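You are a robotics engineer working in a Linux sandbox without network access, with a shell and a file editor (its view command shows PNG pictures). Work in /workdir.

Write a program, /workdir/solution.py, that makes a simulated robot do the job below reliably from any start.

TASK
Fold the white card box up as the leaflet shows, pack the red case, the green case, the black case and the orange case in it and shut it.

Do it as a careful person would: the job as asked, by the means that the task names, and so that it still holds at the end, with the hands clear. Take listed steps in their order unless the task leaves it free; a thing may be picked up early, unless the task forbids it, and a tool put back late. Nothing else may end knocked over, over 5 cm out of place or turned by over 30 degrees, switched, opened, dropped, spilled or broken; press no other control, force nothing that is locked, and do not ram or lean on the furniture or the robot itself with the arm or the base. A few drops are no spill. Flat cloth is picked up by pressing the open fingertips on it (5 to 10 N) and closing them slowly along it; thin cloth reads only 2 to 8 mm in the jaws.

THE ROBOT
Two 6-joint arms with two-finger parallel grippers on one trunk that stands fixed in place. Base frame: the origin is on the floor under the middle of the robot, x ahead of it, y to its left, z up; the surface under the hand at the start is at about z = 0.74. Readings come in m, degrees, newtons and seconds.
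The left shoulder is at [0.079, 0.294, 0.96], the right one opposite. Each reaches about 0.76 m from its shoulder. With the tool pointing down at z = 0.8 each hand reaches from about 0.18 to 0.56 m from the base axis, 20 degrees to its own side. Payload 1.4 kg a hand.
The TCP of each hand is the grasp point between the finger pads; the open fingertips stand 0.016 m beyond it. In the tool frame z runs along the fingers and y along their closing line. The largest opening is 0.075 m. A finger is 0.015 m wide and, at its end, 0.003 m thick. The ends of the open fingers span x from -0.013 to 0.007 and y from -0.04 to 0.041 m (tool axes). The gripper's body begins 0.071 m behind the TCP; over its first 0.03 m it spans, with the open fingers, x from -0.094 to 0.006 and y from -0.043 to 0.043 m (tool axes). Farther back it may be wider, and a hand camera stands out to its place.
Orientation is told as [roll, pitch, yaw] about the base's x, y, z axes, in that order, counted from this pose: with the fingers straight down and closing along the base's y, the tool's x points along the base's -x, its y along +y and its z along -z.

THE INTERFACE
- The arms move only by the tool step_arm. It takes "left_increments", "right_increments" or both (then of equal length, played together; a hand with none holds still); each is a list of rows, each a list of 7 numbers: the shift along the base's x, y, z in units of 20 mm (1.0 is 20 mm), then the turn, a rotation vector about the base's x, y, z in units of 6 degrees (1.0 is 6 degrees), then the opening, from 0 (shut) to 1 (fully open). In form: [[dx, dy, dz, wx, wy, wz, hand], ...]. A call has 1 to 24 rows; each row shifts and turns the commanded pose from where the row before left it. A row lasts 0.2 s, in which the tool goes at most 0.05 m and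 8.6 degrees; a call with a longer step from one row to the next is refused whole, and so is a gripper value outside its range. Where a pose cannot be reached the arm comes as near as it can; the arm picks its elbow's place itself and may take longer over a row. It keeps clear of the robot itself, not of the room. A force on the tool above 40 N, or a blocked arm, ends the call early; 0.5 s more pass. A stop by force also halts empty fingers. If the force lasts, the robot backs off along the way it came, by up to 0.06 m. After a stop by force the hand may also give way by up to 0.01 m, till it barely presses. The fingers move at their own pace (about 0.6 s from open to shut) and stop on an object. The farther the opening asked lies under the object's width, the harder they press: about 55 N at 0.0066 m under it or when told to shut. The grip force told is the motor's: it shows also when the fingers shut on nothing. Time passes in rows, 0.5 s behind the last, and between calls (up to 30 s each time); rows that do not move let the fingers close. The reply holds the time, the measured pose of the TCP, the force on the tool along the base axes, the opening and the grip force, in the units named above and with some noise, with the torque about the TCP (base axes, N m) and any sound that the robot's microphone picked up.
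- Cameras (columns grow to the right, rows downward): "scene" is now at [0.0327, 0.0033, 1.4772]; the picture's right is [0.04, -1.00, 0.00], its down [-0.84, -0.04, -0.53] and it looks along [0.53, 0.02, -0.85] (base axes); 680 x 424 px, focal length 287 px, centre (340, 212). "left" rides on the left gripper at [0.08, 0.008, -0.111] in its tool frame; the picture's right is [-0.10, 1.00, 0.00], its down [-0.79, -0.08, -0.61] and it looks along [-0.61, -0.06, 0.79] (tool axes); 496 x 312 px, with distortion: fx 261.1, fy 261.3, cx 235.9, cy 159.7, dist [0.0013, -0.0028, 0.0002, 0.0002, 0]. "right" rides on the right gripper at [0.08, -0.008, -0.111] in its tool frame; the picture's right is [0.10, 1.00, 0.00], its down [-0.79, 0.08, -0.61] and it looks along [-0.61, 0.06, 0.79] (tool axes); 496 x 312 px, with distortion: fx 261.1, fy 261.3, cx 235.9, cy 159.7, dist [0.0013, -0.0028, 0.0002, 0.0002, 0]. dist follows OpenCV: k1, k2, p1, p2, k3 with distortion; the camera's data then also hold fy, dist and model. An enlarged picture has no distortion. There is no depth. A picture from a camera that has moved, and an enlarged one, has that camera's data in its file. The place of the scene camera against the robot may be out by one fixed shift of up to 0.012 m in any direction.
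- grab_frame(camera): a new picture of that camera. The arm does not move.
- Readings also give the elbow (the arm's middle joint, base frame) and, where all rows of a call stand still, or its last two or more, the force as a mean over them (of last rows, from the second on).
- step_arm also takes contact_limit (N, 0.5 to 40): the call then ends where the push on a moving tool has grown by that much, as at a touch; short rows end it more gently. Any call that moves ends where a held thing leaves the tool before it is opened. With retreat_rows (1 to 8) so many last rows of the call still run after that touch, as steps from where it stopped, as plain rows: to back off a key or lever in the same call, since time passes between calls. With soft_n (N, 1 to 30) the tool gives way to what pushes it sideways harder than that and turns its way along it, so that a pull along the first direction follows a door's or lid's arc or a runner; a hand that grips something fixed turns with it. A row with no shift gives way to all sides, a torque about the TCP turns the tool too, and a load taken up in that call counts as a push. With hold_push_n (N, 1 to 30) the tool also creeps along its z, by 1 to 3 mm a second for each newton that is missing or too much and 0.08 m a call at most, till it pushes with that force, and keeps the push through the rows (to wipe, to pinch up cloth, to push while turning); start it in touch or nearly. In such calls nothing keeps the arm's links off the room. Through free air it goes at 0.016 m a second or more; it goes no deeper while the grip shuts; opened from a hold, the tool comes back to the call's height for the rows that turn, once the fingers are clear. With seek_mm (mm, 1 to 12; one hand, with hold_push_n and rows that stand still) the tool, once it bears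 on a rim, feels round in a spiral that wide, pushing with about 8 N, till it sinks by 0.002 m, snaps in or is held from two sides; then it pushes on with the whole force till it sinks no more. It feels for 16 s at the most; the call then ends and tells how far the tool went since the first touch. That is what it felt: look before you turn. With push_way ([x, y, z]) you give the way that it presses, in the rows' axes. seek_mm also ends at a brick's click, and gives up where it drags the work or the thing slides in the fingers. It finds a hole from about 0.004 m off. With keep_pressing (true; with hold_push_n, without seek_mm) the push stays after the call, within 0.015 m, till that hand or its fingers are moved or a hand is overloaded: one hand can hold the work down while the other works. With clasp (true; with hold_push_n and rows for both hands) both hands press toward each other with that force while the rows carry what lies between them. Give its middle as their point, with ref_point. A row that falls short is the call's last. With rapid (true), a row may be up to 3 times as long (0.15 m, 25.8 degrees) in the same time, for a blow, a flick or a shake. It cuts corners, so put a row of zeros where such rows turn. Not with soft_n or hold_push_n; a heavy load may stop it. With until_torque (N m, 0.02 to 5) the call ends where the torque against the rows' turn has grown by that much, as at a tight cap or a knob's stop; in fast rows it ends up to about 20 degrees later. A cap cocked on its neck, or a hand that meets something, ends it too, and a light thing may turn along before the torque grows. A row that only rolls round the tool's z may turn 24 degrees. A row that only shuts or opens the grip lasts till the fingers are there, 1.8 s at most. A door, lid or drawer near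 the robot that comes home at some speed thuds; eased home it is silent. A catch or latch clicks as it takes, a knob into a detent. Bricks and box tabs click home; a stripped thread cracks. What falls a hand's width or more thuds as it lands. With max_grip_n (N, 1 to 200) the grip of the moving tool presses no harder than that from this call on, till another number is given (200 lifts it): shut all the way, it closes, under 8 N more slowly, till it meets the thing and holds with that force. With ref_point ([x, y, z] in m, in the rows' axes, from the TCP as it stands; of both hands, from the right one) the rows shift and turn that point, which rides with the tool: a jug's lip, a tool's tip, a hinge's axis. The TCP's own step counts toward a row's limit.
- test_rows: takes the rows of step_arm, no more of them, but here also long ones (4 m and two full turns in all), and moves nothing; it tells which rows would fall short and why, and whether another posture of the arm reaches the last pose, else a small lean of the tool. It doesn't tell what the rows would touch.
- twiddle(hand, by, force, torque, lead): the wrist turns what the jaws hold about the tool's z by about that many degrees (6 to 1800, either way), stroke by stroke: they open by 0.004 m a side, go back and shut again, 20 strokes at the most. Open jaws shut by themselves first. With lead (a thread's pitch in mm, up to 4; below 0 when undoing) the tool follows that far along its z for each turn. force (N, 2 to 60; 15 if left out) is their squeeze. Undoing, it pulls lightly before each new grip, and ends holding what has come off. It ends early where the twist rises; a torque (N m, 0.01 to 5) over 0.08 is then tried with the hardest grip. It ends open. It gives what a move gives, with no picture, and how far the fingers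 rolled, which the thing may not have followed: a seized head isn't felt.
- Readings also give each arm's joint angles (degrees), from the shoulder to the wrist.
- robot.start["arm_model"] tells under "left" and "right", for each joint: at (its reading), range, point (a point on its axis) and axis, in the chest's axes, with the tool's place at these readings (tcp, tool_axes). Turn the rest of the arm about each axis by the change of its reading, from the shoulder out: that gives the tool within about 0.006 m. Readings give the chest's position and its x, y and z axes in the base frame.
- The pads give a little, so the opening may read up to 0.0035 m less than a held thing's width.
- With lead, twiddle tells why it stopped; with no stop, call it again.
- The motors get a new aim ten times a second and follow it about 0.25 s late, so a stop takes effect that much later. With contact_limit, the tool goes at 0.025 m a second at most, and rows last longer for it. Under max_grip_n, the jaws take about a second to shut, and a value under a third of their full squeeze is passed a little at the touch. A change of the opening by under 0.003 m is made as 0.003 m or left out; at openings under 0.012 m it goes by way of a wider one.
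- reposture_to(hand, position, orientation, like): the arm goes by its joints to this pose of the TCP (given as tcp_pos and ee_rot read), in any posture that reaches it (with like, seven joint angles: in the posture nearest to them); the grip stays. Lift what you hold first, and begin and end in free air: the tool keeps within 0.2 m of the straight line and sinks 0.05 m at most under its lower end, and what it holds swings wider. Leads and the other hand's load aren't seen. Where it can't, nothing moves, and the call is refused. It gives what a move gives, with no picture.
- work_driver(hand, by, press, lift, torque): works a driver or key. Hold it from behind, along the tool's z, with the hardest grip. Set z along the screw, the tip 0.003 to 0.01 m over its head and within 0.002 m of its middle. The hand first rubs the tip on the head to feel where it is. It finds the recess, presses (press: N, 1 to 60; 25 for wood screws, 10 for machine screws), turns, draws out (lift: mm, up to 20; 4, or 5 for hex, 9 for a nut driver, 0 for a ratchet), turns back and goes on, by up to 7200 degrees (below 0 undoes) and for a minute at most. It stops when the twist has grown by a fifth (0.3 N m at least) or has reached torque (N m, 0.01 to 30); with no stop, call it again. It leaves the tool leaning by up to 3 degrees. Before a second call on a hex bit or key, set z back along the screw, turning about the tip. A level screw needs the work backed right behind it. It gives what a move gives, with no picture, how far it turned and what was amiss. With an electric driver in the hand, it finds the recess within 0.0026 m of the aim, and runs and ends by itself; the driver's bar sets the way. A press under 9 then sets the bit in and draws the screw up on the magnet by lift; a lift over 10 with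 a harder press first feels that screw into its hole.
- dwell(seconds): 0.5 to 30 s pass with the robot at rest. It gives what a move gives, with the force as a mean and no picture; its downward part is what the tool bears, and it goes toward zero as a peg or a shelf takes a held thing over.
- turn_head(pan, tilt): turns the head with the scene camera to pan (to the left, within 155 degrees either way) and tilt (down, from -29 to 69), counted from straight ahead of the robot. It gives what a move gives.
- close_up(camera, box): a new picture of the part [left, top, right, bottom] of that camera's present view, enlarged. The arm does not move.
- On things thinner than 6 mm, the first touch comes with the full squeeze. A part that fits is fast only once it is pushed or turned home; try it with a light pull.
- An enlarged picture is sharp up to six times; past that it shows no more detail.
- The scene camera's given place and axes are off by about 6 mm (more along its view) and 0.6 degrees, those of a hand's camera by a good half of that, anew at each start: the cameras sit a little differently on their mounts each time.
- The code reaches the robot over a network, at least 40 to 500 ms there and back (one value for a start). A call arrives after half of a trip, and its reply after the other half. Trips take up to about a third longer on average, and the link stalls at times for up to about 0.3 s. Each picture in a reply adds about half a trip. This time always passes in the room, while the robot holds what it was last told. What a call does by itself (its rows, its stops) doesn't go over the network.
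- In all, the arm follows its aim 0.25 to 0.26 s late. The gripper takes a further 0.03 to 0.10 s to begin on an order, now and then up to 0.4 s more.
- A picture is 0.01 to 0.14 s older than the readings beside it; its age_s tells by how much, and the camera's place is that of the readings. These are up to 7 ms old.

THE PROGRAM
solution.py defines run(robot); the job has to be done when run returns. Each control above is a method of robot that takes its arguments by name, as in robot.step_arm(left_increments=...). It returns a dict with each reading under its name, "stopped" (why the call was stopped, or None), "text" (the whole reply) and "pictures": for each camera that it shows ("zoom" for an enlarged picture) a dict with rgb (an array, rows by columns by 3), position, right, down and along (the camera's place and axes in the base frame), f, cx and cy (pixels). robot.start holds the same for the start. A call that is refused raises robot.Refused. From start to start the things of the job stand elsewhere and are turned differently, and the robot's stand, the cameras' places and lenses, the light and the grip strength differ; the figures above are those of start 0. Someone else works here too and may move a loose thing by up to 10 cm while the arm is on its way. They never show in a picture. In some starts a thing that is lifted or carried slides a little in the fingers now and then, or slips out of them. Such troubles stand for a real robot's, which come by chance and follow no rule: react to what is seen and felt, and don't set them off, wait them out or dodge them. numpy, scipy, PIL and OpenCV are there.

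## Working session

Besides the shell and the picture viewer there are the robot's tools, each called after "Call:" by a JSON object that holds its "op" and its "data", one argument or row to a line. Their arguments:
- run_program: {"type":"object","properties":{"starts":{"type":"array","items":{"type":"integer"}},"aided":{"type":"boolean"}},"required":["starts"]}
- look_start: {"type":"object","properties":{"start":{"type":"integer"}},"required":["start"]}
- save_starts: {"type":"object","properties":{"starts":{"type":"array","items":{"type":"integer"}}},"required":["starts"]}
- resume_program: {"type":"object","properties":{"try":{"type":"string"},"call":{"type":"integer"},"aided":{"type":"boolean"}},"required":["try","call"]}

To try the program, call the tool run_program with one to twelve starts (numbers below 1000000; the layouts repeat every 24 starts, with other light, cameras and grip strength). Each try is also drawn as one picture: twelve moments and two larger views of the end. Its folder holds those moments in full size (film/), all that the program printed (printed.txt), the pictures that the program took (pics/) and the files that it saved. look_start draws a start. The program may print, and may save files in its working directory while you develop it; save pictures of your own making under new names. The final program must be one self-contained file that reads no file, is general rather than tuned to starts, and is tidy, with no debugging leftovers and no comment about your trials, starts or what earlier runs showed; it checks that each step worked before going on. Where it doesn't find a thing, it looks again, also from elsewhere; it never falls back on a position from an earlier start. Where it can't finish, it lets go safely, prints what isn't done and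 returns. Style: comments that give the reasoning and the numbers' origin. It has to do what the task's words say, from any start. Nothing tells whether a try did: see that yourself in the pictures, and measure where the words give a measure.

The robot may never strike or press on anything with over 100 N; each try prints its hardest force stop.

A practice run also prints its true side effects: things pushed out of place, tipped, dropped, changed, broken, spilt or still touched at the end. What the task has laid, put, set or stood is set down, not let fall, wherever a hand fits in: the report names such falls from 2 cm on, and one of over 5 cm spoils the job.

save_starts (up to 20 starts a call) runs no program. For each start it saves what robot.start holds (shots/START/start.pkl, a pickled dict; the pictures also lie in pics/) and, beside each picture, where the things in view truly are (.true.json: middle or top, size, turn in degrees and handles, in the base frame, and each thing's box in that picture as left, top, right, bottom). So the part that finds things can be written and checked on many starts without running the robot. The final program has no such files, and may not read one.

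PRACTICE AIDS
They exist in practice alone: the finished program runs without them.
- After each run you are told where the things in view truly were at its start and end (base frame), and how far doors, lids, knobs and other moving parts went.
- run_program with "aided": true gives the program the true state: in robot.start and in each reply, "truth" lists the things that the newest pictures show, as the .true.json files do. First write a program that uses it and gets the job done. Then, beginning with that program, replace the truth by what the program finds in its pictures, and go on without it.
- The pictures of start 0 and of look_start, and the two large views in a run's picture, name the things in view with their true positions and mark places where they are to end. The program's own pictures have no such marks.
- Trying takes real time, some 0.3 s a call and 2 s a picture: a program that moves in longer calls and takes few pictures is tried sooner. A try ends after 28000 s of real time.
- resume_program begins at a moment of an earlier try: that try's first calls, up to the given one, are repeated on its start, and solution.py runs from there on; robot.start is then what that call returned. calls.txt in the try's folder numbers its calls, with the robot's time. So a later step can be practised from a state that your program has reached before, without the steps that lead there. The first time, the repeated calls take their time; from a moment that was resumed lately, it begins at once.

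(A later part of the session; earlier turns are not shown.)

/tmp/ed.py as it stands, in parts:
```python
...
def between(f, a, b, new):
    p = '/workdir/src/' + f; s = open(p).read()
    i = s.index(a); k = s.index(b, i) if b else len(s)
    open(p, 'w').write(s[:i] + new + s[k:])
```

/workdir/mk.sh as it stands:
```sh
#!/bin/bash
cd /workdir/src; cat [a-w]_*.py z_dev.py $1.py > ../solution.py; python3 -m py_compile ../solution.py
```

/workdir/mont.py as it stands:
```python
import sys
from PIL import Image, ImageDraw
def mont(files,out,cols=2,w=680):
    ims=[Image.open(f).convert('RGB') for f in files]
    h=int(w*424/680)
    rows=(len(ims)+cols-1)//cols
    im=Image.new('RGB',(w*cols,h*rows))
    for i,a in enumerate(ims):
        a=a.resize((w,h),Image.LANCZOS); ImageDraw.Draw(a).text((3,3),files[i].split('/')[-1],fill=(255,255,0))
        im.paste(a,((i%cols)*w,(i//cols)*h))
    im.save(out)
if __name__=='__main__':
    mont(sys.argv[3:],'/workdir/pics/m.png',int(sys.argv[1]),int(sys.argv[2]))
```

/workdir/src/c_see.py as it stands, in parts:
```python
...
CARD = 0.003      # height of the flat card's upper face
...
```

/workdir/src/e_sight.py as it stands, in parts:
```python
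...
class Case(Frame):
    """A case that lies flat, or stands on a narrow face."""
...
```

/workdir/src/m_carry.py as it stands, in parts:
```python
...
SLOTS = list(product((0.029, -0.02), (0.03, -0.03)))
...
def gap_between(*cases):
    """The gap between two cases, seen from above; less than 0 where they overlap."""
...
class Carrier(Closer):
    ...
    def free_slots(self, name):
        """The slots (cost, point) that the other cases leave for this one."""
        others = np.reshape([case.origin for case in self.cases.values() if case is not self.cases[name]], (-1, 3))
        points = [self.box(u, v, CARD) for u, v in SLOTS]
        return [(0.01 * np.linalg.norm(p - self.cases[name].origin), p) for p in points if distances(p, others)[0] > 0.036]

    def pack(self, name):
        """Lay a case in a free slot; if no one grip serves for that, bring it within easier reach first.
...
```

Call:
{"op": "resume_program", "data": {
  "try": "126_start62",
  "call": 790,
  "aided": true
}}

```text
start 62: the program ran to its end; ended at 1483 s after 185 calls; force stops 0; side effects: black case was let fall 4 cm into its place; picture: runs/130_start62/film.png
truly, at the start (base frame, m): white card box middle [0.404, 0.157, 0.741], turned 114.0 degrees; red case middle [0.339, 0.374, 0.749], turned 70.0 degrees; white card box inside top [0.403, 0.156, 0.743], turned 114.0 degrees; green case middle [0.487, 0.369, 0.749], turned 7.0 degrees; black case middle [0.381, -0.07, 0.749], turned -28.0 degrees; orange case middle [0.301, -0.119, 0.749], turned -68.0 degrees; white card box right back ear middle [0.285, 0.221, 0.741], turned to 0.0 degrees (shut 90.0, open 0.0); white card box right side middle [0.36, 0.255, 0.741], turned to 0.0 degrees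 (shut 90.0, open 0.0); white card box right lid wing middle [0.215, 0.178, 0.741], turned to 0.0 degrees (shut 90.0, open 0.0); white card box left lid wing middle [0.295, 0.0, 0.741], turned to 0.0 degrees (shut 90.0, open 0.0); white card box right front ear middle [0.438, 0.29, 0.741], turned to -0.0 degrees (shut 90.0, open 0.0); white card box back wall middle [0.329, 0.122, 0.741], turned to -0.0 degrees (shut 90.0, open 0.0); white card box left back ear middle [0.374, 0.024, 0.741], turned to 0.0 degrees (shut 90.0, open 0.0); white card box lid flap middle [0.19, 0.06, 0.741], turned to 0.0 degrees (shut 90.0, open 0.0); white card box lid middle [0.257, 0.09, 0.741], turned to -0.0 degrees (shut 90.0, open 0.0); white card box front wall middle [0.48, 0.191, 0.741], turned to -0.0 degrees (shut 90.0, open 0.0)
truly, at the end (base frame, m): white card box middle [0.344, 0.034, 0.741], turned -4.0 degrees; red case middle [0.318, 0.069, 0.752], turned -5.0 degrees; white card box inside top [0.344, 0.036, 0.743], turned -4.0 degrees; green case middle [0.393, 0.056, 0.752], turned -1.0 degrees; black case middle [0.374, 0.014, 0.752], turned -3.0 degrees; orange case middle [0.312, 0.01, 0.752], turned -93.0 degrees; stout brass core middle [0.29, -0.34, 0.751], turned -90.0 degrees; pressure plate middle [0.275, -0.45, 0.744], turned -90.0 degrees; slim brass core middle [0.29, -0.28, 0.751], turned -90.0 degrees; yellow mould half middle [0.38, -0.31, 0.748], turned -90.0 degrees; mould clamp middle [0.41, -0.45, 0.776], turned -90.0 degrees; white card box lid flap middle [0.361, 0.263, 0.755], turned to 49.1 degrees (shut 90.0, open 0.0); thumb nut middle [0.29, -0.565, 0.747], turned -90.0 degrees; white card box left lid wing middle [0.275, 0.204, 0.757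], turned to 91.5 degrees (shut 90.0, open 0.0); brass sprue bush middle [0.47, -0.31, 0.762], turned -90.0 degrees; bush block middle [0.47, -0.31, 0.75], turned -90.0 degrees
truly, parts that move: white card box right back ear turns from 90 (shut) to 0 (open) degrees: 0 at the start, 0 to 172 on the way, 87.9 at the end; white card box right side turns from 90 (shut) to 0 (open) degrees: 0 at the start, 0 to 115.7 on the way, 88.5 at the end; white card box right lid wing turns from 90 (shut) to 0 (open) degrees: 0 at the start, 0 to 172 on the way, 97.2 at the end; white card box left lid wing turns from 90 (shut) to 0 (open) degrees: 0 at the start, 0 to 172 on the way, 91.5 at the end; white card box right front ear turns from 90 (shut) to 0 (open) degrees: -0 at the start, -1.5 to 158.4 on the way, 89.5 at the end; white card box back wall turns from 90 (shut) to 0 (open) degrees: -0 at the start, -1.1 to 1.3 on the way, 0 at the end; white card box left back ear turns from 90 (shut) to 0 (open) degrees: 0 at the start, 0 to 172 on the way, 88.7 at the end; white card box lid flap turns from 90 (shut) to 0 (open) degrees: 0 at the start, -0.1 to 99.4 on the way, 49.1 at the end
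```

```bash
cd /workdir && cut -c1-220 runs/130_start62/log.txt; python3 mont.py 3 500 runs/130_start62/s*.png
```

```text
walls {'left': np.float64(0.6300000000000012), 'right': np.float64(0.6849999999999999)}
 s29 (0.3452, 0.0355, 85.5) [ 0.2 -0.5  0.5] [0.12 0.23] fw=90 wt=90 iw=90 flap=23/0 ls=90 lfe=90 lbe=88 lw=93 rs=90 rfe=90 rbe=87 rw=66
    share 0.36
    fit red  (0.3341, 0.0506, -0.6) 0.07
    share 0.64
    fit green  (0.3946, 0.0581, -0.4) 0.08
    share 0.39
    fit black  (0.3312, 0.0084, 0.7) 0.17
P28 call 795 t 0 cpu 2: ['right wing'] 1
  plan 0.028 left {'flip': -1, 'lean': 0}
  aside black right [ 0.5  -0.21  0.75]
    share 0.89
    fit black  (0.3366, 0.0150, 79.8) 0.62
   seen black [0. 0.]
    share 0.88
    fit black  (0.3313, 0.0192, -1.5) 0.32
   seen black [0. 0.]
    share 0.84
    fit black  (0.3307, 0.0240, -0.3) 0.42
   seen black [0. 0.]
   came [-2. -3. -3.] [-0.42 -0.1   0.9  -0.57 -0.3  -0.03] droop [ 0.24  0.09 -0.44  0.4  -0.12  0.08]
   in hand 0.9 height 3.7 pitch 0 miss [ 2. -3.  1.]
   down miss [-3. -5. -3.] [-0.38 -0.03  0.94 -0.47  0.15 -0.1 ] [-1.  1.  1. -1.  1. -1.] [ 0.1 -0.1  2.9]
 s30 (0.3453, 0.0362, 85.4) [0.3 0.2 0.4] [0. 0.] fw=90 wt=90 iw=90 flap=0 ls=90 lfe=90 lbe=89 lw=93 rs=90 rfe=90 rbe=88 rw=53
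P29 call 822 t 1264 cpu 4: ['right wing'] 1
  plan 0.028 left {'flip': -1, 'lean': 0}
  check 0.0
         rw l [17. 15.] miss [-0. -0. -2.] sh 0.0 0.0 push [-1.4 -1.1] gap 44.2
         rw l [10. 17.] miss [-3. -0. -1.] sh 0.0 0.0 push [-1.7 -0.8] gap 44.2
         rw l [ 5. 19.] miss [-2. -0. -3.] sh 0.0 0.0 push [-2.  -0.4] gap 44.6
         rw l [ 5. 20.] miss [ 1. -1. -4.] sh 0.0 0.0 push [-2.5 -0.6] gap 44.6
         rw l [ 5. 19.] miss [ 1. -1. -5.] sh 0.0 0.0 push [-2.9 -0.5] gap 44.6
         rw l [ 5. 20.] miss [ 2. -1. -4.] sh 0.0 0.0 push [-3.3 -0.5] gap 44.6
         rw l [ 4. 20.] miss [ 1. -1. -4.] sh 0.0 0.0 push [-3.7 -0.4] gap 44.6
         rw l [ 4. 19.] miss [ 0. -1. -4.] sh 0.0 0.0 push [-4.  -0.4] gap 44.6
         rw l [ 0. 19.] miss [ 1. -1. -5.] sh 0.0 0.0 push [-5.1 -1.2] gap 44.6
         rw l [-4. 17.] miss [ 1. -1. -6.] sh 0.0 0.0 push [-5.9 -2.1] gap 44.9
         rw l [-15.  17.] miss [-7. -1. -5.] sh 0.0 0.0 push [-5.8 -2.9] gap 44.6
         rw l [-32.  10.] miss [-15.   0.  -4.] sh 0.0 0.0 push [-3.6 -3.7] gap 44.6
     rw l [-35.   6.] miss [-13.   1.   3.] sh 0.0 0.0 push [-2.9 -8.8] gap 44.2
 s31 (0.3453, 0.0361, 85.5) [1.3 0.1 0.5] [0. 0.] fw=90 wt=90 iw=90 flap=0 ls=90 lfe=90 lbe=89 lw=93 rs=90 rfe=90 rbe=88 rw=99
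P30 call 851 t 1313 cpu 6: ['flap'] 1
  plan 0.0271 left {'flip': 1, 'lean': 0}
  check 0.0
     flap l [37.  4.] miss [ 1. -0.  0.] sh 0.0 -0.2 push [-16.3   2.5] gap 45.5
     flap l [36.  7.] miss [ 1. -1.  0.] sh 0.0 -0.2 push [-16.7   2. ] gap 45.5
     flap l [37.  6.] miss [ 1. -1.  3.] sh 0.0 -0.2 push [-16.3   2.5] gap 45.5
     flap l [36.  8.] miss [ 1. -0. -1.] sh 0.0 -0.2 push [-16.8   0.1] gap 45.5
     flap l [36.  8.] miss [ 1. -0. -3.] sh 0.0 -0.2 push [-16.8  -0.5] gap 45.5
     flap l [36.  9.] miss [ 1. -0. -2.] sh 0.0 -0.2 push [-16.8  -0. ] gap 45.5
     flap l [36. 10.] miss [ 1. -1. -3.] sh 0.0 -0.2 push [-16.8  -0. ] gap 45.5
     flap l [36. 10.] miss [ 2. -0. -2.] sh 0.0 -0.2 push [-16.8   0.1] gap 45.5
     flap l [35. 12.] miss [ 1. -0. -2.] sh 0.0 -0.2 push [-16.7   0.2] gap 45.5
     flap l [35. 14.] miss [ 1. -0. -1.] sh 0.0 -0.2 push [-16.7  -0.1] gap 45.5
     flap l [34. 15.] miss [ 1. -0. -1.] sh 0.0 -0.2 push [-16.5  -0.7] gap 45.5
         flap l [34.  5.] miss [-0. -1. -0.] sh 0.6 -0.2 push [-8.2 -0.2] gap 44.9
         flap l [33.  8.] miss [ 0. -0. -0.] sh 0.6 -0.2 push [-8.5  0.6] gap 44.9
         flap l [32. 11.] miss [ 1. -1. -1.] sh 0.6 -0.2 push [-8.4  1.1] gap 44.9
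         flap l [29. 17.] miss [-0. -1.  1.] sh 0.6 -0.2 push [-8.   1.2] gap 44.9
         flap l [26. 21.] miss [-1. -1.  2.] sh 0.6 -0.2 push [-7.   0.8] gap 44.9
         flap l [24. 22.] miss [-0. -1.  0.] sh 0.6 -0.2 push [-5.9  0.5] gap 44.6
         flap l [21. 26.] miss [-1. -1.  1.] sh 0.6 -0.2 push [-5.2  0.7] gap 44.6
         flap l [16. 28.] miss [-2. -1.  4.] sh 0.6 -0.2 push [-5.3  0.5] gap 44.6
         flap l [12. 28.] miss [-1. -1.  4.] sh 0.6 -0.2 push [-5.5  0.2] gap 44.6
         flap l [ 5. 28.] miss [-4. -0.  4.] sh 0.6 -0.2 push [-5.8 -0.1] gap 44.6
         flap l [-3. 28.] miss [-4. -1.  4.] sh 0.6 -0.2 push [-5.7 -2. ] gap 44.6
     flap l [-3. 28.] miss [-4. -1.  4.] sh 0.6 -0.2 push [-5.7 -2. ] gap 44.6
 s32 (0.3449, 0.0351, 85.7) [ 0.9  0.1 -0.3] [0. 0.] fw=90 wt=90 iw=90 flap=47 ls=90 lfe=90 lbe=89 lw=93 rs=90 rfe=90 rbe=88 rw=99
P31 call 899 t 1376 cpu 8: ['black'] 1
    share 0.83
    fit black  (0.5021, -0.2115, -2.0) 0.17
   seen black [-2.9 -1.5]
    share 0.85
    fit black  (0.5024, -0.2133, -1.3) 0.19
   seen black [ 0.2 -1.8]
    share 0.85
    fit black  (0.5025, -0.2139, -1.7) 0.21
   seen black [ 0.2 -0.7]
   came [-1.  1. -5.] [ 0.21  0.76 -0.03 -0.43  0.11  0.04] droop [ 0.15 -0.5   0.4   0.08  0.02  0.27]
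   in hand -0.0 height 2.4 pitch -15 miss [ 3. -2.  2.]
   down miss [ 0. -2.  2.] [-0.05 -0.11 -0.43  0.88  0.19 -0.22] [-0.98  1.    1.   -1.    1.   -0.98] [-1.  -1.8  7.9]
 s33 (0.3449, 0.0351, 85.7) [ 0.9  0.1 -0.3] [0. 0.] fw=90 wt=90 iw=90 flap=47 ls=90 lfe=90 lbe=89 lw=93 rs=90 rfe=90 rbe=88 rw=99
P32 call 923 t 1413 cpu 9: ['orange'] 0
    share 0.98
    fit orange  (0.2466, -0.1969, 17.3) 0.05
   seen orange [-3.1 -8.7]
    share 1.0
    fit orange  (0.2471, -0.1979, 17.8) 0.05
   seen orange [ 0.5 -0.9]
    share 1.0
    fit orange  (0.2463, -0.1975, 17.1) 0.05
   seen orange [-0.8  0.4]
   came [-1.  3. -1.] [-0.01 -0.11  0.54 -0.21  0.26 -0.22] droop [ 0.03  0.06 -0.29  0.2  -0.23  0.  ]
   in hand 2.2 height 8.7 pitch -15 miss [ 1. -1.  1.]
   down miss [-3.  1. 11.] [ 0.18 -1.81 -0.09  1.78 -0.1   0.16] [-1.  1.  1. -1. -1. -1.] [-1.3  0.7 10.7]
   down miss [-2.  3. 10.] [ 0.22 -1.62 -0.2   1.98  0.53  0.58] [ 1.    1.    1.   -1.    0.25  1.  ] [-2.5  1.4  9.8]
   down miss [-1. -1.  8.] [ 0.4  -1.35 -0.07  0.98  0.42  0.68] [ 1.  1.  1. -1.  1.  1.] [-1.3  0.5  8.9]
 s34 (0.3448, 0.0350, 85.8) [ 0.8  1.  -0.2] [0. 0.] fw=90 wt=90 iw=90 flap=47 ls=90 lfe=90 lbe=89 lw=93 rs=90 rfe=90 rbe=88 rw=99
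    share 0.73
    fit black  (0.3757, 0.0159, 84.3) 0.11
    share 0.86
    fit orange  (0.3142, 0.0106, -2.5) 0.04
P33 call 952 t 1454 cpu 11: ['red'] 1
    share 0.96
    fit red  (0.3317, 0.0440, -2.5) 0.08
   seen red [-2.  -6.1]
    share 0.89
    fit red  (0.3314, 0.0440, -2.3) 0.09
   seen red [-0.3  0. ]
    share 0.89
    fit red  (0.3315, 0.0449, -1.9) 0.11
   seen red [0.1 0.9]
   came [-1. -0. -1.] [ 0.11  0.17  0.15 -0.24  0.01 -0.14] droop [ 0.17 -0.07 -0.19  0.33 -0.08 -0.04]
   in hand 0.0 height 6.3 pitch -15 miss [-0. -0. -1.]
   down miss [-1. -1. -0.] [ 0.11  0.11 -0.14  0.11 -0.13 -0.13] [-1.  1.  1. -1. -1. -1.] [-0.5 -2.2  5.8]
 s35 (0.3448, 0.0349, 85.8) [ 0.8  0.9 -0.2] [0. 0.] fw=90 wt=90 iw=90 flap=47 ls=90 lfe=90 lbe=89 lw=93 rs=90 rfe=90 rbe=88 rw=99
    share 0.71
    fit black  (0.3749, 0.0141, -3.1) 0.07
P34 call 975 t 1482 cpu 12: ['lid'] 0
```

View /workdir/pics/m.png

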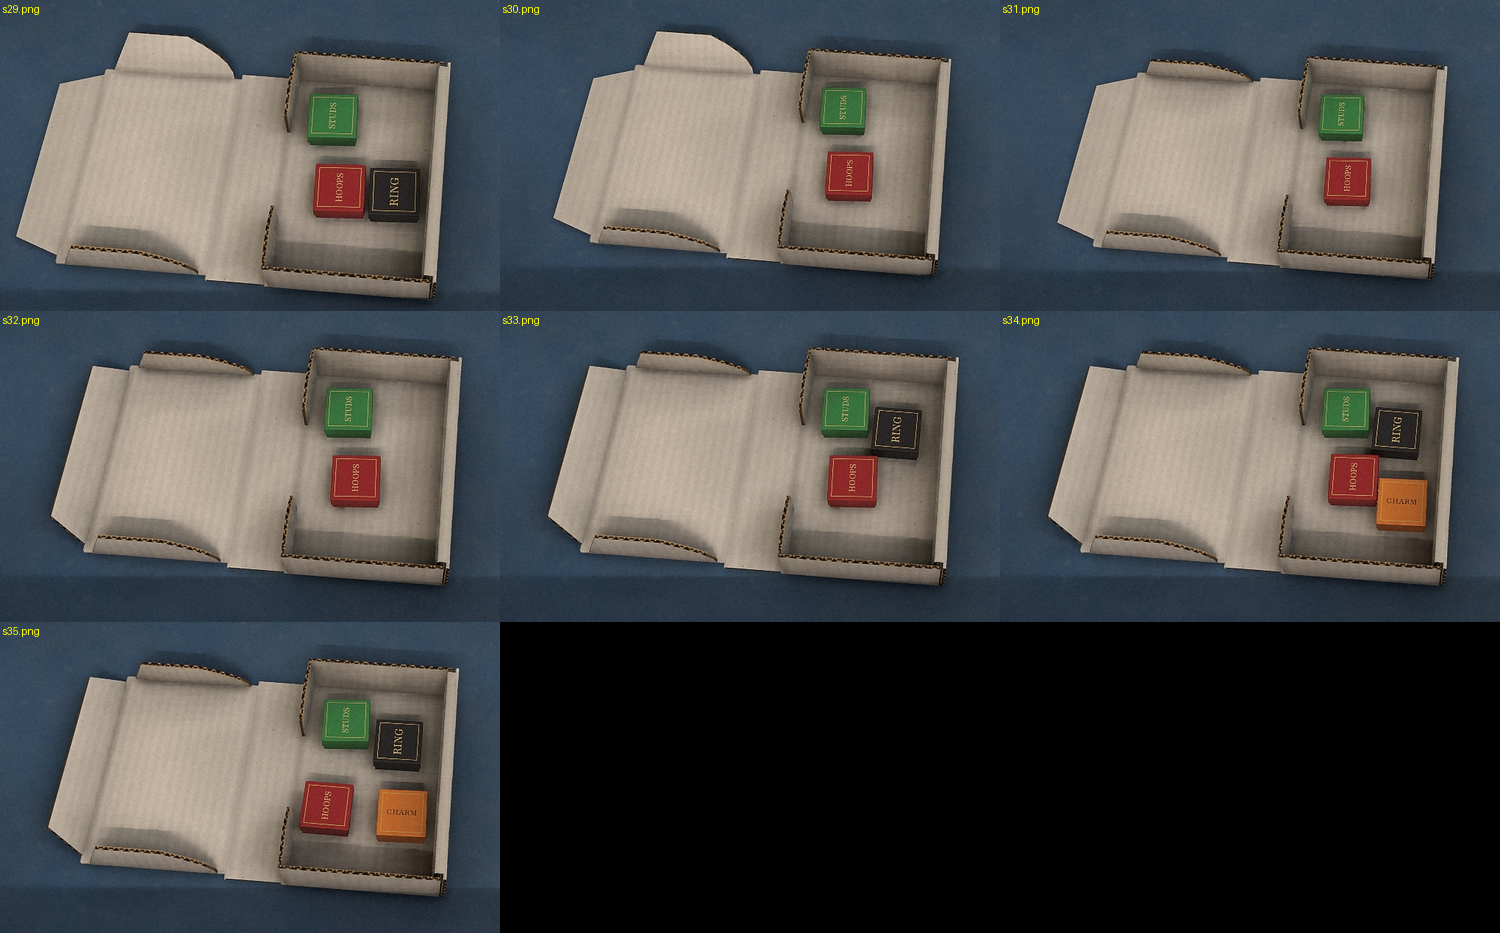

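```bash
cd /workdir && python3 - <<'EOF'
import sys; sys.path.insert(0,'/workdir/dev')
from ed import *
f='m_carry.py'
between(f, '    def free_slots(self, name):', '    def pack(self', '''    def free_slots(self, name):
        """The slots (cost, point) that the other cases leave for this one; near and roomy ones cost least."""
        free = []
        for point in (self.box(u, v, CARD) for u, v in SLOTS):
            laid = Case(*point[:2], self.box.yaw)
            gap = min([gap_between(laid, case) for case in self.cases.values() if case is not self.cases[name]] + [0.008])
            if gap > 0:
                free.append((0.01 * np.linalg.norm(point - self.cases[name].origin) - 0.5 * gap, point))
        return free

''')
EOF
ls runs/126_start62 | grep -v "^ck\|^[spq][0-9]"; grep -il "let fall" runs/*/*.txt | head; grep -c "held thing left" runs/12[36]*/printed.txt
```

```text
calls.txt
film
film.png
log.txt
pics
printed.txt
solution.py
runs/123_start48/printed.txt:0
runs/123_start49/printed.txt:2
runs/123_start50/printed.txt:0
runs/123_start51/printed.txt:0
runs/123_start52/printed.txt:0
runs/123_start53/printed.txt:0
runs/123_start54/printed.txt:0
runs/123_start55/printed.txt:0
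runs/123_start56/printed.txt:0
runs/123_start57/printed.txt:0
runs/123_start58/printed.txt:0
runs/123_start59/printed.txt:0
runs/126_start60/printed.txt:0
runs/126_start61/printed.txt:0
runs/126_start62/printed.txt:1
runs/126_start63/printed.txt:1
runs/126_start74/printed.txt:0
runs/126_start76/printed.txt:0
runs/126_start81/printed.txt:0
runs/126_start82/printed.txt:0
```

```bash
cd /workdir && ./mk.sh x0 && tail -n 4 solution.py && python3 -c "import solution"
```

```text
        snap(j, np.vstack([a[0][0][:10], b[0][0][:10]])); snap(j, 'left'); snap(j, 'right')
PEEK = ('front wall', 'back wall')
def run(robot):
    _run(Tap(robot))
```

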